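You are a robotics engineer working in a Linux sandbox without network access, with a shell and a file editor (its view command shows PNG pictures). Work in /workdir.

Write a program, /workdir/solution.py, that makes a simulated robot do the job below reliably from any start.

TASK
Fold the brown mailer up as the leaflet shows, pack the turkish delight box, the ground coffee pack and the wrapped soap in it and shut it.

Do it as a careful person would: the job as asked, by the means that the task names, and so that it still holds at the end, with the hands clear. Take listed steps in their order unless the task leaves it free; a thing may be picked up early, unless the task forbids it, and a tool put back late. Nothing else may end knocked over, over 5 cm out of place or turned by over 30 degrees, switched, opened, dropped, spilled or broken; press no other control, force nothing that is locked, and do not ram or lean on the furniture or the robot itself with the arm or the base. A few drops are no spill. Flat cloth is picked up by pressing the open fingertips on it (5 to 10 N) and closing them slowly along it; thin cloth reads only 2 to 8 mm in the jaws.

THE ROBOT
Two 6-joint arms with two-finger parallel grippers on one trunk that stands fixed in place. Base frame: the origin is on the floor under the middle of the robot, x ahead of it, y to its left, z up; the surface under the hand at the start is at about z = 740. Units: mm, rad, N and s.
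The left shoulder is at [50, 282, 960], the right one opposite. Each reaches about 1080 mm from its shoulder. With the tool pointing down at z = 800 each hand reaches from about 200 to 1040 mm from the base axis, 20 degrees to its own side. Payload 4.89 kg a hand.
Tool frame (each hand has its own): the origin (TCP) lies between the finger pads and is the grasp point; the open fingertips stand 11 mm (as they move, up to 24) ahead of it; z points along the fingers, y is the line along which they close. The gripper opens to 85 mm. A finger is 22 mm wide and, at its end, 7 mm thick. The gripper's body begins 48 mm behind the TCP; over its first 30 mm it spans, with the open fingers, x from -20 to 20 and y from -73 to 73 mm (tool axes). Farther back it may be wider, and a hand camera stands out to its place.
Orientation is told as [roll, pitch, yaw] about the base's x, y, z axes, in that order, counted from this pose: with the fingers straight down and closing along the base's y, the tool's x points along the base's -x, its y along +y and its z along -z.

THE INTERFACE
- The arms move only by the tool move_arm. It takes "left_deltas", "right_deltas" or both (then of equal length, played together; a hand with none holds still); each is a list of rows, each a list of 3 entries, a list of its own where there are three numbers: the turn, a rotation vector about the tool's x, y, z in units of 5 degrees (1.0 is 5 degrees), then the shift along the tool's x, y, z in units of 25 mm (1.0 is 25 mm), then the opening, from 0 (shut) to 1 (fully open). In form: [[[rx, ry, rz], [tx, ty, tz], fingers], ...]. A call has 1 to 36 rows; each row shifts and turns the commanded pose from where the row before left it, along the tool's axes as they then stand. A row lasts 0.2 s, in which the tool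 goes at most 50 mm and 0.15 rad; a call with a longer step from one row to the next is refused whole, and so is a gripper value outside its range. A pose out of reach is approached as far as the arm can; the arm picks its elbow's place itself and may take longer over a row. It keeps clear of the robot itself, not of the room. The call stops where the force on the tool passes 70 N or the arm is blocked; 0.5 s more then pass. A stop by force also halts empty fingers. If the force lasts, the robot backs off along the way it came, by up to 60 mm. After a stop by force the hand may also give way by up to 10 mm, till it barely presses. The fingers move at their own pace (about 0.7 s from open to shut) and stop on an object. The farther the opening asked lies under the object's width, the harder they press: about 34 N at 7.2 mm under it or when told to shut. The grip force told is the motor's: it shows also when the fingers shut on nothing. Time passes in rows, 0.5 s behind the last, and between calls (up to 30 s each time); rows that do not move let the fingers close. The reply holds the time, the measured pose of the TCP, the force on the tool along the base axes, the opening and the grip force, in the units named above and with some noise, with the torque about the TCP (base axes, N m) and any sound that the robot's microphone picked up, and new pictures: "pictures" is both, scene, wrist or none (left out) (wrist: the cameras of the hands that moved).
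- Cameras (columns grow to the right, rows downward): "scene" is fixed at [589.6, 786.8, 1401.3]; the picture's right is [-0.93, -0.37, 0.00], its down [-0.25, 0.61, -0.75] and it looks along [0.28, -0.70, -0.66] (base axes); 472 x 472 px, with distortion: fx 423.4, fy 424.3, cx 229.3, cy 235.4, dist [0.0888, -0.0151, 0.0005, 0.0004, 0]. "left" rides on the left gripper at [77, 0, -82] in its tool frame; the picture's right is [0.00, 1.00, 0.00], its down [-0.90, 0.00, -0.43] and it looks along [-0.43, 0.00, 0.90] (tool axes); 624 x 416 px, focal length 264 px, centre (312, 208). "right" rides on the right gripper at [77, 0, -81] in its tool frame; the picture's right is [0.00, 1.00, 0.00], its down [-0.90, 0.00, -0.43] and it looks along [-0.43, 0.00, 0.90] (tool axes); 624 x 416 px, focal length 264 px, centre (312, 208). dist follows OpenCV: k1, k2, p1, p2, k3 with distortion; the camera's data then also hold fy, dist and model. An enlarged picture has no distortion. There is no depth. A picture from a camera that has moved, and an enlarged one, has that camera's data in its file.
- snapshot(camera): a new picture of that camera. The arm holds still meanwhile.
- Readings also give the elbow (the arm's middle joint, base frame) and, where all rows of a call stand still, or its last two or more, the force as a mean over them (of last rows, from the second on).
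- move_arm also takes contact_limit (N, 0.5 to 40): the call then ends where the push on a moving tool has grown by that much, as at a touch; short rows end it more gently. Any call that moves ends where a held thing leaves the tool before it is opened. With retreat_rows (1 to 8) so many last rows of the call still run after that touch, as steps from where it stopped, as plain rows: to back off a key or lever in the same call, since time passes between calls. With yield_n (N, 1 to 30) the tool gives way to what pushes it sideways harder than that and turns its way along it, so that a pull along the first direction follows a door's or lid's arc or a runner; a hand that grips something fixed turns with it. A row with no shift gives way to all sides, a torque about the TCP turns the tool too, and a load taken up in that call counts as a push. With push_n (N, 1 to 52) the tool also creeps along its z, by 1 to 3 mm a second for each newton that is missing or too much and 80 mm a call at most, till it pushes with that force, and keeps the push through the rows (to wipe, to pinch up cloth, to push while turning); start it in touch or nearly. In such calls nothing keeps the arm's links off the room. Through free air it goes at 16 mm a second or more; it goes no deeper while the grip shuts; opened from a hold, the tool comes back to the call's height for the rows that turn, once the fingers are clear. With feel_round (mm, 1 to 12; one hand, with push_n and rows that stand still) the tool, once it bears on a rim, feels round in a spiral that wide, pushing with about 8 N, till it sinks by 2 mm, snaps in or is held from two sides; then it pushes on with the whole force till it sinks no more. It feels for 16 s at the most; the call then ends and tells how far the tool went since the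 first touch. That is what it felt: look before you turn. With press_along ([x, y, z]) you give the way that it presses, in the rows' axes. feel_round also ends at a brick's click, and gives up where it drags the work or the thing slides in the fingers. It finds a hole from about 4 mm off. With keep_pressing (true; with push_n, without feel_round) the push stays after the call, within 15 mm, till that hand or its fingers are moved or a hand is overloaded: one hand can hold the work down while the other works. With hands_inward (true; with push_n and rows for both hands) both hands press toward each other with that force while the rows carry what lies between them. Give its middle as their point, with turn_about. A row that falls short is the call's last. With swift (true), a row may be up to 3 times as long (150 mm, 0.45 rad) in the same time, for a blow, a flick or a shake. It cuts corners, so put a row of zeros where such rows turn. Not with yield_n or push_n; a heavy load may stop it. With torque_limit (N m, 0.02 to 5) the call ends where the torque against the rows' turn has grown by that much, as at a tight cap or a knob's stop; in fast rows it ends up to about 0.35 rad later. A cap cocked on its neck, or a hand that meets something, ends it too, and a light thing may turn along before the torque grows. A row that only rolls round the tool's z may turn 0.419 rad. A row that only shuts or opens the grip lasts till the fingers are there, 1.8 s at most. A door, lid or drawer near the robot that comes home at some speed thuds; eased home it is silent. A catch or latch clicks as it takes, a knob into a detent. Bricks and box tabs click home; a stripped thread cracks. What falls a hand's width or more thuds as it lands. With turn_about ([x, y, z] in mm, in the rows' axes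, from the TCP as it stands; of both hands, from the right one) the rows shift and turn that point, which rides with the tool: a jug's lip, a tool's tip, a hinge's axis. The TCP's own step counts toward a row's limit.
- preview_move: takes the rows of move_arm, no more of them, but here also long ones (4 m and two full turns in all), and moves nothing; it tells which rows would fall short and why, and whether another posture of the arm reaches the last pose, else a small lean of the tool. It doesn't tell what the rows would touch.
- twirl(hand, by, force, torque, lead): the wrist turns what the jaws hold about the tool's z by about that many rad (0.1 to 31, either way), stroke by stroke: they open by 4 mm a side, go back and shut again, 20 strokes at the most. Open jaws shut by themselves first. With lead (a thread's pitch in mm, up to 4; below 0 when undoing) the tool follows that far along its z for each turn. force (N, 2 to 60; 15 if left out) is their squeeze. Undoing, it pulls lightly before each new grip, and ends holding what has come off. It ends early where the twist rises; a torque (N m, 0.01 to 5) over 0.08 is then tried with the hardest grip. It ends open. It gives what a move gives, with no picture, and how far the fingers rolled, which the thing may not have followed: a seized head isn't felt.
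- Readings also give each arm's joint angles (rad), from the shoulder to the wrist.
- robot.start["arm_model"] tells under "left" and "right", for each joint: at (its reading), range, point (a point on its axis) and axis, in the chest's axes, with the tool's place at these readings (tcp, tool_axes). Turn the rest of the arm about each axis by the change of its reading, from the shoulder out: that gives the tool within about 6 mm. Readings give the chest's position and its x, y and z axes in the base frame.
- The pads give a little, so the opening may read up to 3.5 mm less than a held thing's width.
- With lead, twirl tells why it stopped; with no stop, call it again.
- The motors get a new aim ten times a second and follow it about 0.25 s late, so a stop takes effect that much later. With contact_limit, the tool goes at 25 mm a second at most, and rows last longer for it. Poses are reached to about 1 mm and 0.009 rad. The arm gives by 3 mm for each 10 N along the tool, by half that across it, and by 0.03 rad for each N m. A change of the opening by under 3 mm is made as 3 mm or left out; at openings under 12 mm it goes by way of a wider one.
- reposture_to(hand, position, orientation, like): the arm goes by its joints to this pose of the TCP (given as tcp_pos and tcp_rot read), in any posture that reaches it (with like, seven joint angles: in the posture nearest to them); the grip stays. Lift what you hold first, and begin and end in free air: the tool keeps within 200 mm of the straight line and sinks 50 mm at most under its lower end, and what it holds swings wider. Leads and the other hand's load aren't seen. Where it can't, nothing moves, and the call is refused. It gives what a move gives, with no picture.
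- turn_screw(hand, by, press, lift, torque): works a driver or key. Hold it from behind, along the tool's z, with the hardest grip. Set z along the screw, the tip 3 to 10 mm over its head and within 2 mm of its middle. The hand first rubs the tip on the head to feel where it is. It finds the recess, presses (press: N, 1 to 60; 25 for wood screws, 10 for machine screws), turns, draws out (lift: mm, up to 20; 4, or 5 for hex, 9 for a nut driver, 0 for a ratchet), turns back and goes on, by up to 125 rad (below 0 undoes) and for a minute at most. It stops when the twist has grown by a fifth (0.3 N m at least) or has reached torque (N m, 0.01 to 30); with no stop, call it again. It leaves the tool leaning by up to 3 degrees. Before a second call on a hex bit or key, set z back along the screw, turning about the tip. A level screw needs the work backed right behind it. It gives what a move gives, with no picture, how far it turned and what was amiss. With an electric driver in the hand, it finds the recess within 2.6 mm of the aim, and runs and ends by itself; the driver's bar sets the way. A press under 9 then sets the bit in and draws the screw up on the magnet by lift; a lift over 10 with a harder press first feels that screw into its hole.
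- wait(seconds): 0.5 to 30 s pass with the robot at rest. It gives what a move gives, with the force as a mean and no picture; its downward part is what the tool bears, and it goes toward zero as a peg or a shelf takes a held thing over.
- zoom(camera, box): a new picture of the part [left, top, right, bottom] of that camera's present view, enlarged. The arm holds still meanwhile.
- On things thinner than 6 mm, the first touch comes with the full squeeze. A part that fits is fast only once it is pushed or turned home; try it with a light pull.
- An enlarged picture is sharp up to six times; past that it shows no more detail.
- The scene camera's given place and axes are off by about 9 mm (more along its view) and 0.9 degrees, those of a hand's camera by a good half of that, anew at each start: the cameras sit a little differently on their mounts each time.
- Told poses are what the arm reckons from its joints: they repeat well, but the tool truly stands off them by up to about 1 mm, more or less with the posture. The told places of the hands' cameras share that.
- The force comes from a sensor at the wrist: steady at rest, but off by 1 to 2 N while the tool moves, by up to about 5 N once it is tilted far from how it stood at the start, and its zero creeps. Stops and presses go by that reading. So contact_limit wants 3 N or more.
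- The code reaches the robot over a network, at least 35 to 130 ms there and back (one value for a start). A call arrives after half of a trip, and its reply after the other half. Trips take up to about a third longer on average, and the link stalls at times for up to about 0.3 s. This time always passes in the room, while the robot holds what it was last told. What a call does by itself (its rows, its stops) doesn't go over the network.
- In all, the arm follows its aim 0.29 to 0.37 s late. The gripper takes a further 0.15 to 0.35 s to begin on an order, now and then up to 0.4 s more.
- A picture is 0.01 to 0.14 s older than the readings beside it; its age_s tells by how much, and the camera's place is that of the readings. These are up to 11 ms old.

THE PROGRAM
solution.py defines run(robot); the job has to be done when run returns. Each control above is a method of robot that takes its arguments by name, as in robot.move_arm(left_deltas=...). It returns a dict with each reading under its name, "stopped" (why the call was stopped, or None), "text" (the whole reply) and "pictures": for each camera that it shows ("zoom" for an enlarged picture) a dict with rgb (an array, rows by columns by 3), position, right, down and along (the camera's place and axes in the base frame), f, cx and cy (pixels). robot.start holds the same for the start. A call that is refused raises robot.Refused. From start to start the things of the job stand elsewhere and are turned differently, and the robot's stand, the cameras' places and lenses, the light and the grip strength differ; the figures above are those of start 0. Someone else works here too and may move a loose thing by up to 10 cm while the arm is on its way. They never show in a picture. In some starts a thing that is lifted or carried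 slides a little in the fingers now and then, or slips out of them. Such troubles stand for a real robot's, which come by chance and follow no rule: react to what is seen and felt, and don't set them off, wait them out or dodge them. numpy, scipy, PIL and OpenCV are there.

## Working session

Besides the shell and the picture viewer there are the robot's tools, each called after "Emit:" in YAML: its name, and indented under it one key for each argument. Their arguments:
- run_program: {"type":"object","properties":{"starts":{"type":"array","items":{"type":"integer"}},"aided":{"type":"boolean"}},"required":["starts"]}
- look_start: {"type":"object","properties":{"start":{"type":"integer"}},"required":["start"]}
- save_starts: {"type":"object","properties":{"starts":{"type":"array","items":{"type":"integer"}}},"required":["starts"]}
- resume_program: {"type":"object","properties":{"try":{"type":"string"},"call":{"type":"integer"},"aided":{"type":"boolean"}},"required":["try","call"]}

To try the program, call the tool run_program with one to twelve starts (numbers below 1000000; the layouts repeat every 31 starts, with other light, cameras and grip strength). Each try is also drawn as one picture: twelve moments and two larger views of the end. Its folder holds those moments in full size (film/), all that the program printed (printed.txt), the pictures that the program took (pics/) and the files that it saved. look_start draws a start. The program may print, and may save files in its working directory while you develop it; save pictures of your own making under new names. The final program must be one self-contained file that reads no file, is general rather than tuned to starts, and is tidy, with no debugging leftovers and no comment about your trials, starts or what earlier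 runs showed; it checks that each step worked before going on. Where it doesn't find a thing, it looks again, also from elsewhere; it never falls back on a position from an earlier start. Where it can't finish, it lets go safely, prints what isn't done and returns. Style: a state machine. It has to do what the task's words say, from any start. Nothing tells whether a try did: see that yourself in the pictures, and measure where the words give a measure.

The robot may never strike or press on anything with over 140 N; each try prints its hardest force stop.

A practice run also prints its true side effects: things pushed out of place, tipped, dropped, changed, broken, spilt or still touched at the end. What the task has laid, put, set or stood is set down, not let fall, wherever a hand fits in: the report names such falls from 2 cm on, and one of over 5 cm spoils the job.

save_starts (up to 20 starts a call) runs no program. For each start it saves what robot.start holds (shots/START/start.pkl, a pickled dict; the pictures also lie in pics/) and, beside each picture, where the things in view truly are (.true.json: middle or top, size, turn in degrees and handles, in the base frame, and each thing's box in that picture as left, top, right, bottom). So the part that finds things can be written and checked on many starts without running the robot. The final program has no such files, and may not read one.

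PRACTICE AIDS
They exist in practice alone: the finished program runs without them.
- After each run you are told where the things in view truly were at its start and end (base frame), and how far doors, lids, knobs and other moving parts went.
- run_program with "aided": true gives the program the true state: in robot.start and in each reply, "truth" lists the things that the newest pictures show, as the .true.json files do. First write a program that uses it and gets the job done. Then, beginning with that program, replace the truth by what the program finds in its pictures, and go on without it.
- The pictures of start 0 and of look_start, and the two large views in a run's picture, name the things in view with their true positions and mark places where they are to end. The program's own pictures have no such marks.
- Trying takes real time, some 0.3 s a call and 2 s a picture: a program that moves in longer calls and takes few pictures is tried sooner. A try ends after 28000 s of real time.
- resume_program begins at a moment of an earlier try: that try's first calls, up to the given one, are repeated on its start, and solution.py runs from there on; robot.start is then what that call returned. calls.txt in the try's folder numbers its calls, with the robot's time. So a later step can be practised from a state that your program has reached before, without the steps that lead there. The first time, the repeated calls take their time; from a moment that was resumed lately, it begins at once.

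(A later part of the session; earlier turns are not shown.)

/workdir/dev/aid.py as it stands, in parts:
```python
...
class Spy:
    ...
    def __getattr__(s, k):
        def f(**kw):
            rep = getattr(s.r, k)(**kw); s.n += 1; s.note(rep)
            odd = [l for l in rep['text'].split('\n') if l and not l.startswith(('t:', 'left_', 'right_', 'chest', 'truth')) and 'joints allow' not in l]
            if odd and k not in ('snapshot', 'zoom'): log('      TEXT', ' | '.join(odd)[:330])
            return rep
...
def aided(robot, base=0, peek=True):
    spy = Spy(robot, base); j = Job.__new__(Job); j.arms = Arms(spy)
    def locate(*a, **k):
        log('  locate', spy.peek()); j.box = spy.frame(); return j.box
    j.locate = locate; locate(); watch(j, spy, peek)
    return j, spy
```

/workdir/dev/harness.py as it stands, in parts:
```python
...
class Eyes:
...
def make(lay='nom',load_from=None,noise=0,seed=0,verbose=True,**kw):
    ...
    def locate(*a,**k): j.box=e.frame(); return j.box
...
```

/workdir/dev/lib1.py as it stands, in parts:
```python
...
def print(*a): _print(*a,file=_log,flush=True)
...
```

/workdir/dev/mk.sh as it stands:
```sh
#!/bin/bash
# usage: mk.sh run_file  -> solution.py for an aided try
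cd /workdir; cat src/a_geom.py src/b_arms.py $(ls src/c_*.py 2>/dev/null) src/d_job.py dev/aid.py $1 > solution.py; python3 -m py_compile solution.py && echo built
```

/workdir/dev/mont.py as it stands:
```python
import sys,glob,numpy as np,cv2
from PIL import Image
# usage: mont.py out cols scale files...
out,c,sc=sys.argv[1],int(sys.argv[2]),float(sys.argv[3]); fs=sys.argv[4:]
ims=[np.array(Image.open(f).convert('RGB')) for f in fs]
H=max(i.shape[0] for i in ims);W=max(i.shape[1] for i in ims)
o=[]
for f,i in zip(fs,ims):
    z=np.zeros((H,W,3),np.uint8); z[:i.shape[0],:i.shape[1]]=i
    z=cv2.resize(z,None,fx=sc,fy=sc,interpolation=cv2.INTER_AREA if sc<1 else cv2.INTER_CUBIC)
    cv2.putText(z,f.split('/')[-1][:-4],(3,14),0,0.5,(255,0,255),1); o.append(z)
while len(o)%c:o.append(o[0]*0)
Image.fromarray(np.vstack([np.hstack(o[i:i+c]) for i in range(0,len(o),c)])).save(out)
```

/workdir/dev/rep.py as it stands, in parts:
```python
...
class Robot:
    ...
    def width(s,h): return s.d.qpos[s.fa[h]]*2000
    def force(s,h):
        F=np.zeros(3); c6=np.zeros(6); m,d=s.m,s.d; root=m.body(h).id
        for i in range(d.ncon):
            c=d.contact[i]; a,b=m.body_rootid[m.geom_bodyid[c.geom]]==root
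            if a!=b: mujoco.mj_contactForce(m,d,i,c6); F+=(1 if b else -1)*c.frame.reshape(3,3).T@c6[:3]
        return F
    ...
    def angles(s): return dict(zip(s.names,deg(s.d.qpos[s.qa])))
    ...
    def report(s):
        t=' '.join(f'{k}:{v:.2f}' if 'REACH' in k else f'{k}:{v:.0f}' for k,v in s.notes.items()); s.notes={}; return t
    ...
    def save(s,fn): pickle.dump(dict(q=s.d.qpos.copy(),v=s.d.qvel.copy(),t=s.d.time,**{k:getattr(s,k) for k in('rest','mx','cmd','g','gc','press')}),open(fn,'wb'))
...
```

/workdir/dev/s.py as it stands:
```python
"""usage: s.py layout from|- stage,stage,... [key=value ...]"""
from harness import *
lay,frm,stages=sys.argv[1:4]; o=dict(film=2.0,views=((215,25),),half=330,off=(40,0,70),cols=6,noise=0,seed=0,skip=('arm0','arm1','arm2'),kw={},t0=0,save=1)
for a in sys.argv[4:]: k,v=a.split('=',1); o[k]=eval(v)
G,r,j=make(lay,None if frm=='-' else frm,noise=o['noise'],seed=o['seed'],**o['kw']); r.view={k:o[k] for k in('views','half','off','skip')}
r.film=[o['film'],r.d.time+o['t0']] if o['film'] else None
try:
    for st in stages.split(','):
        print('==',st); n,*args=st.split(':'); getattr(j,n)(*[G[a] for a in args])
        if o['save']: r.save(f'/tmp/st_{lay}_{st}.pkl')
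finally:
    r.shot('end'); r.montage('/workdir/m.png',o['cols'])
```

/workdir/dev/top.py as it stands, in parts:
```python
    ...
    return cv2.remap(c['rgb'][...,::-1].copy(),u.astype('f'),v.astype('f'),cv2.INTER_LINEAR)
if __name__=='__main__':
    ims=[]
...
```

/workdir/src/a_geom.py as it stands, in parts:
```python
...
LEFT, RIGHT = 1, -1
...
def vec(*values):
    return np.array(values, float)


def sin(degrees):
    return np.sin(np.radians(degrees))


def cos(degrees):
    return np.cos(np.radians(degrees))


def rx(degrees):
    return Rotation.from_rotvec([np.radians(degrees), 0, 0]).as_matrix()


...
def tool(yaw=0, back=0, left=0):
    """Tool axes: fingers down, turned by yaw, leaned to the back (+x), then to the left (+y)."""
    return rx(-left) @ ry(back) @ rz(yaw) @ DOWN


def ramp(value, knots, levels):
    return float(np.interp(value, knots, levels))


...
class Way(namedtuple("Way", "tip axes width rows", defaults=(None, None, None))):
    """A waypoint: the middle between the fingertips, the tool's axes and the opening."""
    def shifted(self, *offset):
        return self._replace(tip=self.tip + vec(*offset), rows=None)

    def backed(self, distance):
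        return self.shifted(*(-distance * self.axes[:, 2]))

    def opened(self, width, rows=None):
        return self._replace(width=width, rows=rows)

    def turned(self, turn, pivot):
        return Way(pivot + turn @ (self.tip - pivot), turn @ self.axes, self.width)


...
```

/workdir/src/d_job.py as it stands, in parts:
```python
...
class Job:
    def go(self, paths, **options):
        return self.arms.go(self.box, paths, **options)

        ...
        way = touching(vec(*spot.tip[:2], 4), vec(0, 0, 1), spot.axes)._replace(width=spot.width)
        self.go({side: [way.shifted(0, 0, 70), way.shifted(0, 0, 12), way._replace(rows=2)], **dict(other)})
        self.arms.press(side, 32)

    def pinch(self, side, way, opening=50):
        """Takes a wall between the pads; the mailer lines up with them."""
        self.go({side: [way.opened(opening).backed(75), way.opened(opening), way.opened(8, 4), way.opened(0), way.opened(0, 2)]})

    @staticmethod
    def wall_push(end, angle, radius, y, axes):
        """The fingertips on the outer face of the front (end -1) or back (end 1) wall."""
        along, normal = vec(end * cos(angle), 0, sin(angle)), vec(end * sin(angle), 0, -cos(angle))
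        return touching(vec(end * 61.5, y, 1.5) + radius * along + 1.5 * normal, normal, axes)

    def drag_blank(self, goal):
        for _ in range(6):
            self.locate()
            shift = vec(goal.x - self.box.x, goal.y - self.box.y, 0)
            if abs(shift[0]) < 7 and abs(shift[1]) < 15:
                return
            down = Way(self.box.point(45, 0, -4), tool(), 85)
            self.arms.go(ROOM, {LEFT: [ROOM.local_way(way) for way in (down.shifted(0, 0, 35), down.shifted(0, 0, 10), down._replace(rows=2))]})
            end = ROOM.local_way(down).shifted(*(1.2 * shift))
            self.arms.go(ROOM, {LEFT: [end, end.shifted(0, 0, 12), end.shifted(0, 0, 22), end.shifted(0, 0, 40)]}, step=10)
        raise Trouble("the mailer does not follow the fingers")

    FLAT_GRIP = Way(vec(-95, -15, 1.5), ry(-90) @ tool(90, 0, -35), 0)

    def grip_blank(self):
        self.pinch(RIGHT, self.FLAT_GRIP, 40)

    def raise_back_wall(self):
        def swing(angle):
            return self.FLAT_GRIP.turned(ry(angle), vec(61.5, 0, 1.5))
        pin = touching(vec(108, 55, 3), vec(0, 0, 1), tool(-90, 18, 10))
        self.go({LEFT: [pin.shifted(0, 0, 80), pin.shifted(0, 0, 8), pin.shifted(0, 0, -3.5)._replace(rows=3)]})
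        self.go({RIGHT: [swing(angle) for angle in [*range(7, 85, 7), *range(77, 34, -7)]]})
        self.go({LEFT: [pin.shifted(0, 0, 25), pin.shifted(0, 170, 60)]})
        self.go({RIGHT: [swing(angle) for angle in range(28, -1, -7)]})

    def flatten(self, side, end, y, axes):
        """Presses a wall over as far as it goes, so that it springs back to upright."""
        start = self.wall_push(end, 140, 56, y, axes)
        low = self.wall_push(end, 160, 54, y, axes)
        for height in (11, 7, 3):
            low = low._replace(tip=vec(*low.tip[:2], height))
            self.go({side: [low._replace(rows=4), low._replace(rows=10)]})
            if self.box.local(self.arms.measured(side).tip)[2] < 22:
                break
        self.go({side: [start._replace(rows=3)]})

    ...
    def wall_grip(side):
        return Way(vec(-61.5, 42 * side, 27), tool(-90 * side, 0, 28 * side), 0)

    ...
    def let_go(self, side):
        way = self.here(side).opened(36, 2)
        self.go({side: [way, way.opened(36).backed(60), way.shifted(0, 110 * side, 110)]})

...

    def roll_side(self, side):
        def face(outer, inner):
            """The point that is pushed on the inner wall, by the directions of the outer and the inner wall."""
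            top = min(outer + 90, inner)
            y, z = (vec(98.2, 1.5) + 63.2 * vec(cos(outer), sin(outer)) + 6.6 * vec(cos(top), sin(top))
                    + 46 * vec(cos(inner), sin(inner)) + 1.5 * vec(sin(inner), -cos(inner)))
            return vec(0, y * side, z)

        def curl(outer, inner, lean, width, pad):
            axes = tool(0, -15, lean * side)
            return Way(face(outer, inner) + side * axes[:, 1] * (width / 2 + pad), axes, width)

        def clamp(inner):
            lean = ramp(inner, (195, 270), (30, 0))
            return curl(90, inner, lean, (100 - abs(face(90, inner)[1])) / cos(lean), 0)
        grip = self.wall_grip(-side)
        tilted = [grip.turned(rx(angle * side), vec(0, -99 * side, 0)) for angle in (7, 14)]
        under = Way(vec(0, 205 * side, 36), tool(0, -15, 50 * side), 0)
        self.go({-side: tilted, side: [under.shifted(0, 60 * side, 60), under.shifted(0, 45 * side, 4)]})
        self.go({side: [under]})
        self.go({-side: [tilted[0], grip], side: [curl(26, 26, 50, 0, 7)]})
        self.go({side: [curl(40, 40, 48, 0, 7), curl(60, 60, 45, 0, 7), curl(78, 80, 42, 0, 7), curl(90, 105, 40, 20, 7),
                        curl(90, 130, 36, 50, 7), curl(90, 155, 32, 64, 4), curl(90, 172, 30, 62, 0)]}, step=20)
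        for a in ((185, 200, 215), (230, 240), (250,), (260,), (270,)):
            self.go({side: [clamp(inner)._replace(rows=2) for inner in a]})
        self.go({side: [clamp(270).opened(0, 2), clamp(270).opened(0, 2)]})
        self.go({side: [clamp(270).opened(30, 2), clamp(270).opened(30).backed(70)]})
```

```bash
cd /workdir; ls -la /tmp/st_* | tail -40; tail -42 runs/017_start0/log.txt | cut -c1-200; cat runs/017_start2/calls.txt | sed -n 120,145p | cut -c1-200
```

```text
-rw-r--r-- 1 agent agent 2016 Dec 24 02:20 /tmp/st_far_crease_back_wall.pkl
-rw-r--r-- 1 agent agent 2009 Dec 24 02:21 /tmp/st_far_fold_ears:LEFT.pkl
-rw-r--r-- 1 agent agent 2009 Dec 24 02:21 /tmp/st_far_fold_ears:RIGHT.pkl
-rw-r--r-- 1 agent agent 2009 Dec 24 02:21 /tmp/st_far_fold_front_wall.pkl
-rw-r--r-- 1 agent agent 2016 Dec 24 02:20 /tmp/st_far_grip_blank.pkl
-rw-r--r-- 1 agent agent 2009 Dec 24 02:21 /tmp/st_far_let_go:LEFT.pkl
-rw-r--r-- 1 agent agent 2009 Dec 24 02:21 /tmp/st_far_let_go:RIGHT.pkl
-rw-r--r-- 1 agent agent 2009 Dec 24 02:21 /tmp/st_far_locate.pkl
-rw-r--r-- 1 agent agent 2016 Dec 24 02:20 /tmp/st_far_raise_back_wall.pkl
-rw-r--r-- 1 agent agent 2009 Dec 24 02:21 /tmp/st_far_roll_side:LEFT.pkl
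-rw-r--r-- 1 agent agent 2009 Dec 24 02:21 /tmp/st_far_roll_side:RIGHT.pkl
-rw-r--r-- 1 agent agent 2009 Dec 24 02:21 /tmp/st_far_take_front_wall:RIGHT.pkl
-rw-r--r-- 1 agent agent 2002 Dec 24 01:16 /tmp/st_nom_bw.pkl
-rw-r--r-- 1 agent agent 2002 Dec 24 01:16 /tmp/st_nom_bw1.pkl
-rw-r--r-- 1 agent agent 2016 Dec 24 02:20 /tmp/st_nom_crease_back_wall.pkl
-rw-r--r-- 1 agent agent 2043 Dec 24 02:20 /tmp/st_nom_fold_ears:LEFT.pkl
-rw-r--r-- 1 agent agent 2043 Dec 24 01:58 /tmp/st_nom_fold_ears:RIGHT.pkl
-rw-r--r-- 1 agent agent 2009 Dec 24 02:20 /tmp/st_nom_fold_front_wall.pkl
-rw-r--r-- 1 agent agent 2009 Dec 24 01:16 /tmp/st_nom_fw.pkl
-rw-r--r-- 1 agent agent 2016 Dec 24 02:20 /tmp/st_nom_grip_blank.pkl
-rw-r--r-- 1 agent agent 2043 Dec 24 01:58 /tmp/st_nom_let_go:LEFT.pkl
-rw-r--r-- 1 agent agent 2043 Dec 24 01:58 /tmp/st_nom_let_go:RIGHT.pkl
-rw-r--r-- 1 agent agent 2043 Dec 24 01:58 /tmp/st_nom_locate.pkl
-rw-r--r-- 1 agent agent 2016 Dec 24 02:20 /tmp/st_nom_raise_back_wall.pkl
-rw-r--r-- 1 agent agent 2043 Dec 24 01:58 /tmp/st_nom_roll_side:LEFT.pkl
-rw-r--r-- 1 agent agent 2043 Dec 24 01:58 /tmp/st_nom_roll_side:RIGHT.pkl
-rw-r--r-- 1 agent agent 2043 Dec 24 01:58 /tmp/st_nom_take_front_wall:RIGHT.pkl
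       (642,241,1.5) t0 BW=85 FW=90 LBE=83 LFE=85 RBE=89 RFE=90 RIW=57 ROW=89 RWT=92
#105 t158 roll_side r:[ -0.7 -87.5  21.4] e[-0.7 -0.2  1.2] F[0.8 2.7 1.7] w26.0
       (642,241,1.5) t0 BW=85 FW=90 LBE=83 LFE=85 RBE=90 RFE=90 RIW=65 ROW=89 RWT=94
#107 t160 roll_side r:[ -1.2 -89.5  21.3] e[-1.2  1.6  2.3] F[-1.3  4.5  2.7] w22.9
       (642,240,1.2) t0 BW=85 FW=90 LBE=83 LFE=85 RBE=89 RFE=90 RIW=70 ROW=89 RWT=92
#109 t161 roll_side r:[ -0.6 -93.4  23.1] e[-0.6  1.7  4.4] F[-0.2  6.2  6.3] w15.6
       (641,239,1.5) t0 BW=85 FW=90 LBE=83 LFE=85 RBE=90 RFE=90 RIW=99 ROW=89 RWT=74
#111 t163 roll_side r:[ -0.3 -95.   23.6] e[-0.3  0.   4.9] F[-0.6  1.3  8.6] w9.1
       (642,241,1.5) t0 BW=85 FW=90 LBE=83 LFE=85 RBE=90 RFE=90 RIW=111 ROW=90 RWT=69
#113 t167 roll_side r:[-18.4 -95.4  86.6] e[-0.2 -0.3  0.3] F[ 0.1 -0.   1.4] w30.4
       (641,241,1.2) t0 FW=90 LBE=83 LFE=85 RBE=90 RFE=90 RIW=104 ROW=90 RWT=75
#115 t169 let_go l:[-61.4 152.1 137.6] e[0.1 0.1 0.6] F[ 1.1 -0.1 -0.4] w35.9
       (641,241,1.0) t0 BW=85 FW=90 LFE=85 RBE=90 RFE=90 RIW=104 ROW=90 RWT=75
  locate (641,241,1.0) t0 BW=85 FW=90 LFE=85 RBE=90 RFE=90 RIW=104 ROW=90 RWT=75
#118 t176 pinch r:[-62.3 -42.4  27.8] e[-0.8 -0.4  0.8] F[0.1 2.6 0.9] w2.9
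       (641,240,1.0) t0 BW=85 FW=90 LFE=85 RBE=90 RFE=90 RIW=104 ROW=90 RWT=76
  locate (641,240,1.0) t0 BW=85 FW=90 LFE=85 RBE=90 RFE=90 RIW=104 ROW=90 RWT=76
#121 t180 roll_side r:[-61.9 -50.7  41. ] e[-0.4 -0.5  1. ] F[-0.6  4.1  0.9] w2.9 l:[  0.8 250.3  40.4] e[0.8 0.3 0.4] F[ 1.1 -0.9 -0.3] w0.0
       (641,236,1.2) t14 BW=85 FW=90 LFE=85 RBE=90 RFE=90 RIW=103 ROW=90 RWT=76
#123 t181 roll_side l:[  0.5 205.2  36.2] e[0.5 0.2 0.2] F[ 1.6  0.3 -0.7] w0.0
       (641,236,1.2) t14 BW=85 FW=90 LFE=85 RBE=90 RFE=90 RIW=103 ROW=90 RWT=76
#125 t182 roll_side r:[-62.1 -42.2  28. ] e[-0.6 -0.2  1. ] F[0.3 2.1 1.9] w2.9 l:[  0.4 208.   45.7] e[0.4 0.6 0.1] F[ 1.1 -0.4 -1.9] w0.0
       (640,240,1.5) t0 BW=85 FW=90 LFE=85 LIW=7 LOW=22 LWT=8 RBE=90 RFE=90 RIW=103 ROW=90 RWT=76
#127 t186 roll_side l:[-0.  73.6 58.7] e[-0.   0.5  0.7] F[1.1 0.6 3. ] w61.9
       (641,239,1.2) t0 FW=90 LBE=90 LFE=90 LIW=12 LOW=90 LWT=71 RFE=90 RIW=103 ROW=90 RWT=76
#129 t188 roll_side l:[ 0.  77.1 31.1] e[0.  0.5 1. ] F[ 0.2 -0.5  2.6] w49.1
       (641,239,1.2) t0 FW=90 LBE=90 LFE=90 LIW=28 LOW=90 LWT=98 RBE=90 RFE=90 RIW=103 ROW=90 RWT=76
#131 t191 roll_side l:[-0.4 83.8 22.8] e[-0.4  0.1  0.6] F[ 0.5 -1.5  2.1] w33.3
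       (641,239,1.5) t0 FW=90 LBE=90 LFE=90 LIW=52 LOW=90 LWT=99 RBE=90 RFE=90 RIW=103 ROW=90 RWT=76
#133 t193 roll_side l:[ 0.  86.8 21.3] e[ 0.  -0.5  1.1] F[-0.8 -3.7  1. ] w26.0
       (641,240,1.5) t0 FW=90 LBE=90 LFE=90 LIW=60 LOW=90 LWT=99 RBE=90 RFE=90 RIW=103 ROW=90 RWT=76
#135 t194 roll_side l:[-0.3 88.8 21.8] e[-0.3 -2.3  2.7] F[-1.6 -9.3  8.5] w23.7
       (640,241,1.5) t0 FW=90 LBE=89 LFE=90 LIW=64 LOW=89 LWT=97 RBE=90 RFE=90 RIW=103 ROW=90 RWT=76
#137 t196 roll_side l:[-0.6 91.  22.4] e[-0.6 -4.   3.7] F[ -1.9 -14.5   7.9] w23.1
       (640,243,1.5) t0 FW=90 LBE=90 LFE=90 LIW=67 LOW=89 LWT=95 RBE=90 RFE=90 RIW=103 ROW=90 RWT=76
#139 t198 roll_side l:[-0.8 92.4 23.3] e[-0.8 -2.7  4.6] F[-3.  -9.6 11.8] w20.3
       (640,243,1.5) t0 FW=90 LBE=89 LFE=90 LIW=80 LOW=89 LWT=86 RBE=90 RFE=90 RIW=103 ROW=90 RWT=76
#141 t202 roll_side l:[-18.1  95.4  86.4] e[0.  0.4 0.1] F[-0.  -0.2 -0.6] w30.4
       (640,239,1.5) t0 FW=90 LBE=90 LFE=90 LIW=99 LOW=90 LWT=80 RFE=90 RIW=103 ROW=90 RWT=77
      TEXT heard: click, click
#143 t205 let_go r:[ -62.1 -152.5  138.1] e[-0.6 -0.5  1.1] F[-0.1  3.6  0.8] w35.9
       (640,239,1.0) t0 FW=90 LBE=90 LFE=90 LIW=99 LOW=90 LWT=80 RFE=90 RWT=77
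120 178.5 s move_arm
121 178.6 s snapshot
122 179.8 s move_arm
123 179.9 s snapshot
124 181.1 s move_arm
125 181.3 s snapshot
126 185.1 s move_arm
127 185.2 s snapshot
128 187.4 s move_arm
129 188.4 s move_arm
130 188.5 s snapshot
131 188.7 s snapshot
132 190.2 s move_arm
133 190.4 s snapshot
134 191.5 s move_arm
135 191.7 s snapshot
136 193.5 s move_arm
137 193.6 s snapshot
138 194.8 s move_arm
139 195.0 s snapshot
140 196.6 s move_arm
141 196.7 s snapshot
142 199.4 s move_arm
143 199.6 s snapshot
144 202.1 s move_arm
145 202.3 s snapshot
```

```bash
cd /workdir/dev; sed -i "s/if odd and k not in ('snapshot', 'zoom'): log/if odd and (k not in ('snapshot', 'zoom') or 'heard' in rep['text']): log/" aid.py; for mu in 0.6 1.0 1.4; do echo mu $mu; python3 s.py far take_front_wall:RIGHT roll_side:LEFT film=0 save=0 kw="dict(mu_f=$mu)" | cut -c1-330 | tail -7; done
```

```text
mu 0.6
117.7 L147 (741.4,318.5,-0.0) th1.8 tilt0 FW=90 BW=90 LID=2 LFE=90 LBE=90 LOW=90 LWT=106 LIW=19 RFE=90 RBE=90 ROW=90 RWT=85 RIW=94 RLW=9 | r.pada/FW:35 r.padb/FW:34 l.padb/LIW:2 l.pada/LOW:6
118.8 L147 (741.4,318.7,-0.0) th1.9 tilt0 FW=90 BW=90 LID=3 LFE=90 LBE=90 LOW=90 LWT=106 LIW=44 RFE=90 RBE=90 ROW=90 RWT=85 RIW=94 RLW=9 | r.pada/FW:35 r.padb/FW:34 l.pada/LOW:5 l.padb/LIW:3
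119.5 L147 (741.4,318.8,-0.0) th1.9 tilt0 FW=90 BW=90 LID=3 LFE=90 LBE=90 LOW=90 LWT=105 LIW=54 RFE=90 RBE=90 ROW=90 RWT=86 RIW=94 RLW=9 | r.pada/FW:34 r.padb/FW:34 l.pada/LOW:4 l.padb/LIW:7
120.2 L147 (741.4,319.3,-0.0) th2.0 tilt0 FW=90 BW=90 LID=3 LFE=90 LBE=90 LOW=89 LWT=86 LIW=81 RFE=90 RBE=90 ROW=90 RWT=86 RIW=94 RLW=9 | r.pada/FW:34 r.padb/FW:34 l.pada/LOW:23 l.padb/LIW:30
120.9 L147 (741.4,319.2,-0.0) th2.0 tilt0 FW=90 BW=90 LID=3 LFE=90 LBE=90 LOW=90 LWT=71 LIW=107 RFE=90 RBE=90 ROW=90 RWT=86 RIW=94 RLW=9 | r.pada/FW:34 r.padb/FW:35 l.pada/LOW:24 l.padb/LIW:24
122.0 L148 (741.3,318.9,-0.0) th2.0 tilt0 FW=90 BW=90 LID=3 LFE=90 LBE=90 LOW=90 LWT=73 LIW=107 RFE=90 RBE=90 ROW=90 RWT=86 RIW=94 RLW=9 | r.pada/FW:34 r.padb/FW:34 l.pada/LOW:35 l.padb/LIW:36
123.1 L149 (741.3,318.9,-0.0) th2.0 tilt0 FW=90 BW=90 LID=3 LFE=90 LBE=90 LOW=90 LWT=83 LIW=96 RFE=90 RBE=90 ROW=90 RWT=86 RIW=94 RLW=9 | r.pada/FW:34 r.padb/FW:34 l.pada/LOW:14 l.padb/LIW:14
mu 1.0
117.7 L147 (741.3,318.4,-0.0) th1.8 tilt0 FW=90 BW=90 LID=2 LFE=90 LBE=90 LOW=90 LWT=106 LIW=19 RFE=90 RBE=90 ROW=90 RWT=86 RIW=94 RLW=9 | r.pada/FW:35 r.padb/FW:34 l.padb/LIW:2 l.pada/LOW:7
118.8 L147 (741.4,318.6,-0.0) th1.9 tilt0 FW=90 BW=90 LID=3 LFE=90 LBE=90 LOW=90 LWT=105 LIW=44 RFE=90 RBE=90 ROW=90 RWT=86 RIW=94 RLW=9 | r.pada/FW:34 r.padb/FW:34 l.pada/LOW:6 l.padb/LIW:3
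119.5 L147 (741.4,318.8,-0.0) th1.9 tilt0 FW=90 BW=90 LID=3 LFE=90 LBE=90 LOW=90 LWT=105 LIW=54 RFE=90 RBE=90 ROW=90 RWT=86 RIW=94 RLW=9 | r.pada/FW:34 r.padb/FW:34 l.pada/LOW:3 l.padb/LIW:6
120.2 L147 (741.4,319.3,-0.0) th2.0 tilt0 FW=90 BW=90 LID=3 LFE=90 LBE=90 LOW=89 LWT=86 LIW=81 RFE=90 RBE=90 ROW=90 RWT=86 RIW=94 RLW=9 | r.pada/FW:34 r.padb/FW:35 l.pada/LOW:23 l.padb/LIW:31
120.9 L147 (741.4,319.2,-0.0) th2.0 tilt0 FW=90 BW=90 LID=3 LFE=90 LBE=90 LOW=90 LWT=71 LIW=107 RFE=90 RBE=90 ROW=90 RWT=86 RIW=94 RLW=9 | r.pada/FW:35 r.padb/FW:35 l.pada/LOW:25 l.padb/LIW:24
122.0 L148 (741.4,319.0,-0.0) th2.0 tilt0 FW=90 BW=90 LID=3 LFE=90 LBE=90 LOW=90 LWT=74 LIW=107 RFE=90 RBE=90 ROW=90 RWT=86 RIW=94 RLW=9 | r.pada/FW:34 r.padb/FW:34 l.pada/LOW:35 l.padb/LIW:36
123.1 L149 (741.3,319.0,-0.0) th2.0 tilt0 FW=90 BW=90 LID=3 LFE=90 LBE=90 LOW=90 LWT=83 LIW=96 RFE=90 RBE=90 ROW=90 RWT=86 RIW=93 RLW=9 | r.pada/FW:34 r.padb/FW:34 l.pada/LOW:14 l.padb/LIW:14
mu 1.4
117.7 L147 (741.4,318.3,-0.0) th1.8 tilt0 FW=90 BW=90 LID=2 LFE=90 LBE=90 LOW=90 LWT=106 LIW=19 RFE=90 RBE=90 ROW=90 RWT=86 RIW=94 RLW=9 | r.pada/FW:35 r.padb/FW:34 l.pada/LOW:9 l.padb/LIW:3
118.8 L147 (741.4,318.5,-0.0) th1.8 tilt0 FW=90 BW=90 LID=3 LFE=90 LBE=90 LOW=90 LWT=105 LIW=44 RFE=90 RBE=90 ROW=90 RWT=86 RIW=94 RLW=9 | r.pada/FW:35 r.padb/FW:34 l.pada/LOW:7 l.padb/LIW:2
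119.5 L147 (741.4,318.7,-0.0) th1.9 tilt0 FW=90 BW=90 LID=3 LFE=90 LBE=90 LOW=90 LWT=105 LIW=54 RFE=90 RBE=90 ROW=90 RWT=86 RIW=94 RLW=9 | r.pada/FW:34 r.padb/FW:34 l.pada/LOW:3 l.padb/LIW:4
120.2 L147 (741.4,319.3,-0.0) th2.0 tilt0 FW=90 BW=90 LID=3 LFE=90 LBE=90 LOW=89 LWT=86 LIW=81 RFE=90 RBE=90 ROW=90 RWT=86 RIW=94 RLW=9 | r.pada/FW:34 r.padb/FW:34 l.pada/LOW:23 l.padb/LIW:31
120.9 L147 (741.4,319.2,-0.0) th2.0 tilt0 FW=90 BW=90 LID=3 LFE=90 LBE=90 LOW=90 LWT=71 LIW=107 RFE=90 RBE=90 ROW=90 RWT=86 RIW=94 RLW=9 | r.pada/FW:34 r.padb/FW:35 l.pada/LOW:24 l.padb/LIW:24
122.0 L148 (741.4,318.9,-0.0) th1.9 tilt0 FW=90 BW=90 LID=3 LFE=90 LBE=90 LOW=90 LWT=73 LIW=107 RFE=90 RBE=90 ROW=90 RWT=86 RIW=94 RLW=9 | r.pada/FW:34 r.padb/FW:34 l.pada/LOW:35 l.padb/LIW:36
123.1 L149 (741.3,318.9,-0.0) th2.0 tilt0 FW=90 BW=90 LID=3 LFE=90 LBE=90 LOW=90 LWT=83 LIW=96 RFE=90 RBE=90 ROW=90 RWT=86 RIW=93 RLW=9 | r.pada/FW:34 r.padb/FW:34 l.pada/LOW:14 l.padb/LIW:14
```

```bash
cd /workdir/dev; cat > t1.py <<'EOF'
from harness import *
import itertools
def trial(l0,l1,z0,z1,mu=1.0,dy=0,dz=0,lay='far',side=1,verbose=False):
    G,r,j=make(lay,'pre_clamp',verbose=verbose,mu_f=mu); globals().update({k:G[k] for k in ('vec','cos','sin','tool','Way','ramp')})
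    def face(outer, inner):
        top = min(outer + 90, inner)
        y, z = (vec(98.2, 1.5) + 63.2 * vec(cos(outer), sin(outer)) + 6.6 * vec(cos(top), sin(top)) + 46 * vec(cos(inner), sin(inner)) + 1.5 * vec(sin(inner), -cos(inner)))
        return vec(0, y * side, z)
    def clamp(inner):
        lean = ramp(inner, (195, 243, 270), (30, l0, l1)); axes=tool(0,-15,lean*side); p=face(90,inner)
        p[2]=max(p[2],ramp(inner,(243,270),(z0,z1)))
        w=(100-abs(p[1]))/cos(lean)
        return Way(p+side*axes[:,1]*w/2+vec(0,dy,dz),axes,w)
    j.go({side:[clamp(i)._replace(rows=2) for i in (185,200,215,225,235,243)]})
    if verbose: print('--')
    r.report(); pk=0
    j.go({side:[clamp(i)._replace(rows=2) for i in (250,257,263)]})
    n=dict(r.notes); r.report()
    j.go({side:[clamp(270)._replace(rows=2),clamp(270).opened(0,2)]}); a=r.angles()
    print(f"l0={l0} l1={l1} z={z0},{z1} dy={dy} dz={dz}: N={n.get('l.padb/LIW',0):.0f} No={n.get('l.pada/LOW',0):.0f} w={r.width('left'):.1f} WT={a['LWT']:.0f} IW={a['LIW']:.0f} F={r.force('left')}",{k:round(v) for k,v in n.items() if 'pad' not in k})
if __name__=='__main__':
    import os
    if not os.path.exists('/tmp/st_far_pre_clamp.pkl'):
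        G,r,j=make('far','take_front_wall:RIGHT',verbose=False); go=j.go; c=[0]
        def go2(*a,**k):
            c[0]+=1
            if c[0]==5: r.save('/tmp/st_far_pre_clamp.pkl'); raise KeyboardInterrupt
            return go(*a,**k)
        j.go=go2
        try: j.roll_side(1)
        except KeyboardInterrupt: pass
    trial(10.8,0,0,0)
    for l0,l1 in ((0,0),(-6,0),(-10,0),(-6,4)):
        for z0,z1 in ((23,21),(23,23),(23,25)): trial(l0,l1,z0,z1)
EOF
python3 t1.py
```

```text
l0=10.8 l1=0 z=0,0 dy=0 dz=0: N=24 No=19 w=9.0 WT=73 IW=107 F=[-0.5  1.3  6. ] {}
l0=0 l1=0 z=23,21 dy=0 dz=0: N=19 No=16 w=9.0 WT=73 IW=107 F=[-0.4  0.8  8.7] {}
l0=0 l1=0 z=23,23 dy=0 dz=0: N=19 No=16 w=9.0 WT=73 IW=107 F=[-0.4  1.4  4.8] {}
l0=0 l1=0 z=23,25 dy=0 dz=0: N=19 No=17 w=9.0 WT=72 IW=108 F=[-0.3  1.9  0.5] {}
l0=-6 l1=0 z=23,21 dy=0 dz=0: N=16 No=15 w=9.0 WT=75 IW=106 F=[-0.5  0.  12.1] {}
l0=-6 l1=0 z=23,23 dy=0 dz=0: N=16 No=19 w=9.0 WT=74 IW=107 F=[-0.5  0.5  9.8] {}
l0=-6 l1=0 z=23,25 dy=0 dz=0: N=15 No=15 w=9.0 WT=72 IW=108 F=[-0.6  0.6  7. ] {}
l0=-10 l1=0 z=23,21 dy=0 dz=0: N=15 No=22 w=9.0 WT=74 IW=106 F=[-0.7 -0.2 12.5] {}
l0=-10 l1=0 z=23,23 dy=0 dz=0: N=13 No=22 w=9.0 WT=74 IW=107 F=[-0.7  0.  10.4] {}
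l0=-10 l1=0 z=23,25 dy=0 dz=0: N=12 No=22 w=9.0 WT=73 IW=107 F=[-0.7  0.   8.1] {}
l0=-6 l1=4 z=23,21 dy=0 dz=0: N=17 No=12 w=10.1 WT=71 IW=108 F=[-0.6 -3.9 12.9] {}
l0=-6 l1=4 z=23,23 dy=0 dz=0: N=16 No=14 w=10.0 WT=71 IW=108 F=[-0.6 -3.4 10. ] {}
l0=-6 l1=4 z=23,25 dy=0 dz=0: N=15 No=12 w=10.0 WT=71 IW=108 F=[-0.7 -2.7  6.7] {}
```

```bash
cd /workdir; python3 - <<'EOF'
s=open('src/d_job.py').read()
a=s.index('    def roll_side'); 
s=s[:a]+'''    @staticmethod
    def inner_face(side, outer, inner):
        """The point that is pushed on the inner wall, by the directions of the outer and the inner wall."""
        top = min(outer + 90, inner)
        y, z = (vec(98.2, 1.5) + 63.2 * vec(cos(outer), sin(outer)) + 6.6 * vec(cos(top), sin(top))
                + 46 * vec(cos(inner), sin(inner)) + 1.5 * vec(sin(inner), -cos(inner)))
        return vec(0, y * side, z)

    def roll_side(self, side):
        def curl(outer, inner, lean, width, pad):
            axes = tool(0, -15, lean * side)
            return Way(self.inner_face(side, outer, inner) + side * axes[:, 1] * (width / 2 + pad), axes, width)
        grip = self.wall_grip(-side)
        tilted = [grip.turned(rx(angle * side), vec(0, -99 * side, 0)) for angle in (7, 14)]
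        under = Way(vec(0, 205 * side, 36), tool(0, -15, 50 * side), 0)
        self.go({-side: tilted, side: [under.shifted(0, 60 * side, 60), under.shifted(0, 45 * side, 4)]})
        self.go({side: [under]})
        self.go({-side: [tilted[0], grip], side: [curl(26, 26, 50, 0, 7)]})
        self.go({side: [curl(40, 40, 48, 0, 7), curl(60, 60, 45, 0, 7), curl(78, 80, 42, 0, 7), curl(90, 105, 40, 20, 7),
                        curl(90, 130, 36, 50, 7), curl(90, 155, 32, 64, 4), curl(90, 172, 30, 62, 0)]}, step=20)

    def lock_side(self, side):
        """Squeezes the inner wall to the outer one. The inner finger rises, so that the tabs ride over the floor."""
        def clamp(inner):
            lean = ramp(inner, (195, 243, 270), (30, -6, 2))
            axes, point = tool(0, -15, lean * side), self.inner_face(side, 90, inner)
            point[2] = max(point[2], ramp(inner, (243, 270), (24, 26)))
            width = (100 - abs(point[1])) / cos(lean)
            return Way(point + side * axes[:, 1] * width / 2, axes, width, 2)
        self.go({side: [clamp(inner) for inner in (185, 200, 215, 225, 235, 243)]})
        self.go({side: [clamp(inner) for inner in (250, 257)]})
        self.go({side: [clamp(inner) for inner in (263, 270)]})
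        self.go({side: [clamp(270).opened(0, 2)]})
        self.go({side: [clamp(270).opened(30, 2), clamp(270).opened(30).backed(70)]})
'''
open('src/d_job.py','w').write(s)
EOF
cat > dev/r18.py <<'EOF'
def run(robot):
    j, spy = aided(robot, 127)
    j.lock_side(LEFT); j.let_go(RIGHT); j.locate()
    j.go({LEFT: [Way(vec(-30, 60, 250), tool(0, -10), 85)], RIGHT: [Way(vec(-80, -330, 250), tool(0, -10), 85)]})
    for c in ('left', 'right'): spy.snapshot(camera=c)
EOF
dev/mk.sh dev/r18.py; cd dev; python3 s.py far take_front_wall:RIGHT roll_side:LEFT,lock_side:LEFT film=0 | cut -c1-330 | tail -6
```

```text
built
== lock_side:LEFT
118.9 L152 (741.3,317.7,-0.0) th1.8 tilt0 FW=90 BW=90 LID=2 LFE=90 LBE=90 LOW=90 LWT=106 LIW=49 RFE=90 RBE=90 ROW=90 RWT=85 RIW=94 RLW=9 | r.pada/FW:35 r.padb/FW:34 l.padb/LIW:2 l.pada/LOW:9
120.0 L153 (741.3,318.5,-0.0) th1.9 tilt0 FW=90 BW=90 LID=3 LFE=90 LBE=90 LOW=90 LWT=88 LIW=76 RFE=90 RBE=90 ROW=90 RWT=86 RIW=94 RLW=9 | r.pada/FW:35 r.padb/FW:34 l.pada/LOW:17 l.padb/LIW:12
121.1 L154 (741.4,319.2,-0.0) th2.0 tilt0 FW=90 BW=90 LID=3 LFE=90 LBE=90 LOW=90 LWT=71 LIW=105 RFE=90 RBE=90 ROW=90 RWT=86 RIW=94 RLW=9 | r.pada/FW:34 r.padb/FW:35 l.pada/LOW:13 l.padb/LIW:19
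121.8 L155 (741.4,319.0,0.6) th2.0 tilt0 FW=90 BW=90 LID=3 LFE=90 LBE=90 LOW=90 LWT=73 LIW=108 RFE=90 RBE=90 ROW=90 RWT=86 RIW=94 RLW=9 | r.pada/FW:34 r.padb/FW:35 l.pada/LOW:33 l.padb/LIW:37
122.9 L156 (741.3,318.9,-0.0) th2.0 tilt0 FW=90 BW=90 LID=3 LFE=90 LBE=90 LOW=90 LWT=83 LIW=96 RFE=90 RBE=90 ROW=90 RWT=86 RIW=94 RLW=9 | r.pada/FW:34 r.padb/FW:35 l.pada/LOW:13 l.padb/LIW:15
```

Emit:
resume_program:
  try: "017_start2"
  call: 127
  aided: true

```text
start 2: the program ran to its end; ended at 204 s after 18 calls; force stops 0; side effects: none; picture: runs/018_start2/film.png
truly, at the start (base frame, mm): brown mailer middle [784.0, 305.0, 741.0], turned -75.0 degrees; turkish delight box middle [808.0, -17.0, 755.0], turned -92.0 degrees; brown mailer inside top [788.0, 306.0, 743.0], turned -75.0 degrees; ground coffee pack middle [869.0, -115.0, 754.0], turned -92.0 degrees; wrapped soap middle [933.0, -18.0, 754.0], turned -93.0 degrees; brown mailer left front ear middle [664.0, 400.0, 741.0], turned to -0.0 degrees (shut 90.0, open 0.0); brown mailer front wall middle [694.0, 281.0, 741.0], turned to 0.0 degrees (shut 90.0, open 0.0); brown mailer left outer wall middle [751.0, 430.0, 741.0], turned to 0.0 degrees (shut 90.0, open 0.0); brown mailer left wall top middle [743.0, 464.0, 741.0], turned to 0.0 degrees (shut 90.0, open 0.0); brown mailer left inner wall middle [734.0, 497.0, 741.0], turned to 0.0 degrees (shut 90.0, open 0.0); brown mailer right front ear middle [726.0, 163.0, 741.0], turned to -0.0 degrees (shut 90.0, open 0.0); brown mailer left back ear middle [842.0, 446.0, 741.0], turned to 0.0 degrees (shut 90.0, open 0.0); cream goods tray middle [866.0, -65.0, 747.0], turned -92.0 degrees; brown mailer right outer wall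 middle [816.0, 179.0, 741.0], turned to 0.0 degrees (shut 90.0, open 0.0); brown mailer back wall middle [874.0, 328.0, 741.0], turned to -0.0 degrees (shut 90.0, open 0.0); brown mailer right wall top middle [825.0, 145.0, 741.0], turned to 0.0 degrees (shut 90.0, open 0.0)
truly, at the end (base frame, mm): brown mailer middle [743.0, 316.0, 741.0], turned -89.0 degrees; turkish delight box middle [808.0, -17.0, 755.0], turned -92.0 degrees; brown mailer inside top [747.0, 316.0, 743.0], turned -89.0 degrees; ground coffee pack middle [869.0, -115.0, 754.0], turned -92.0 degrees; wrapped soap middle [933.0, -18.0, 754.0], turned -93.0 degrees; brown mailer tuck flap middle [821.0, 317.0, 952.0], turned to 0.0 degrees (shut 90.0, open 0.0); brown mailer left lid wing middle [812.0, 428.0, 865.0], turned to 1.2 degrees (shut 90.0, open 0.0); brown mailer lid middle [814.0, 317.0, 864.0], turned to 0.5 degrees (shut 90.0, open 0.0); brown mailer left wall top middle [742.0, 411.0, 805.0], turned to 74.7 degrees (shut 90.0, open 0.0); brown mailer left inner wall middle [742.0, 407.0, 775.0], turned to 104.4 degrees (shut 90.0, open 0.0); brown mailer left outer wall middle [742.0, 414.0, 773.0], turned to 89.7 degrees (shut 90.0, open 0.0); brown mailer front wall middle [682.0, 315.0, 773.0], turned to 89.9 degrees (shut 90.0, open 0.0); brown mailer left back ear middle [778.0, 412.0, 774.0], turned to 89.5 degrees (shut 90.0, open 0.0); brown mailer right lid wing middle [817.0, 207.0, 865.0], turned to 0.1 degrees (shut 90.0, open 0.0); brown mailer right wall top middle [745.0, 221.0, 806.0], turned to 73.7 degrees (shut 90.0, open 0.0); brown mailer back wall middle [808.0, 317.0, 773.0], turned to 85.3 degrees (shut 90.0, open 0.0)
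truly, parts that move: brown mailer left front ear turns from 90 (shut) to 0 (open) degrees: -0 at the start, -74.8 to 165.1 on the way, 89.6 at the end; brown mailer front wall turns from 90 (shut) to 0 (open) degrees: 0 at the start, -0.6 to 161.9 on the way, 89.9 at the end; brown mailer left outer wall turns from 90 (shut) to 0 (open) degrees: 0 at the start, 0 to 90.4 on the way, 89.7 at the end; brown mailer left wall top turns from 90 (shut) to 0 (open) degrees: 0 at the start, -0.8 to 95.5 on the way, 74.7 at the end; brown mailer left inner wall turns from 90 (shut) to 0 (open) degrees: 0 at the start, 0 to 109.4 on the way, 104.4 at the end; brown mailer right front ear turns from 90 (shut) to 0 (open) degrees: -0 at the start, -74.8 to 164.6 on the way, 89.6 at the end; brown mailer left back ear turns from 90 (shut) to 0 (open) degrees: 0 at the start, -75.6 to 159 on the way, 89.5 at the end; brown mailer right outer wall turns from 90 (shut) to 0 (open) degrees: 0 at the start, -0.3 to 90.4 on the way, 89.8 at the end
```

```bash
cd /workdir; cat runs/018_start2/log.txt | cut -c1-220; ls runs/018_start2/pics; python3 dev/mont.py m.png 2 1.0 $(ls runs/018_start2/pics/*left.png | tail -1) $(ls runs/018_start2/pics/*right.png | tail -1) $(ls runs/018_start2/pics/*scene.png | tail -1)
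```

```text
  locate (744,315,0.9) t0 FW=90 LBE=90 LFE=90 LIW=11 LOW=90 LWT=71 RFE=90 RIW=106 ROW=90 RWT=74
#129 t189 lock_side l:[ 0.3 86.6 25. ] e[ 0.3  1.9 -1. ] F[2.1 6.4 0.8] w31.6
       (744,314,0.9) t0 FW=90 LBE=90 LFE=90 LIW=60 LOW=90 LWT=96 RBE=90 RFE=90 RIW=106 ROW=90 RWT=74
#131 t190 lock_side l:[ 0.1 90.1 25.7] e[0.1 0.2 0.4] F[-0.1  1.6  5.4] w20.3
       (744,315,0.9) t0 FW=90 LBE=91 LFE=91 LIW=85 LOW=90 LWT=81 RBE=90 RFE=90 RIW=105 ROW=90 RWT=74
#133 t193 lock_side l:[-0.4 94.3 26.5] e[-0.4 -0.7  0.6] F[ 0.1 -1.4  5.9] w13.7
       (743,316,0.9) t0 FW=90 LBE=90 LFE=90 LIW=103 LOW=90 LWT=71 RBE=90 RFE=90 RIW=105 ROW=90 RWT=74
#135 t195 lock_side l:[-0.2 96.1 26.5] e[-0.2  1.   0.7] F[-2.2  3.1  5.5] w9.8
       (744,316,0.9) t0 FW=90 LBE=90 LFE=90 LIW=109 LOW=90 LWT=71 RBE=90 RFE=90 RIW=105 ROW=90 RWT=74
#137 t198 lock_side l:[-18.2  97.3  92.2] e[-0.  -0.1 -1.2] F[0.2 0.4 0.3] w30.4
       (743,316,0.9) t0 FW=90 LBE=90 LFE=90 LIW=104 LOW=90 LWT=75 RFE=90 RIW=105 ROW=90 RWT=74
#139 t200 let_go r:[ -61.8 -152.7  136.5] e[ 0.   0.3 -0.7] F[0.2 0.1 1.5] w35.9
       (743,316,1.0) t0 FW=90 LBE=90 LFE=90 LIW=104 LOW=90 LWT=75 RFE=90 RWT=74
  locate (743,316,1.0) t0 FW=90 LBE=90 LFE=90 LIW=104 LOW=90 LWT=75 RFE=90 RWT=74
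#142 t204 run l:[-30.   59.4 248.9] e[ 0.  -0.6 -1.1] F[0.5 0.5 0.1] w85.0 r:[ -80.  -329.8  250.2] e[-0.   0.2  0.2] F[ 0.2 -0.7  0. ] w85.0
       (743,316,1.0) t0 FW=90 LBE=90 LFE=90 LIW=104 LOW=90 LWT=75 RWT=74
153_scene.json
153_scene.png
154_scene.json
154_scene.png
156_scene.json
156_scene.png
158_scene.json
158_scene.png
160_scene.json
160_scene.png
162_scene.json
162_scene.png
164_scene.json
164_scene.png
166_scene.json
166_scene.png
167_scene.json
167_scene.png
169_scene.json
169_scene.png
170_left.json
170_left.png
171_right.json
171_right.png
```

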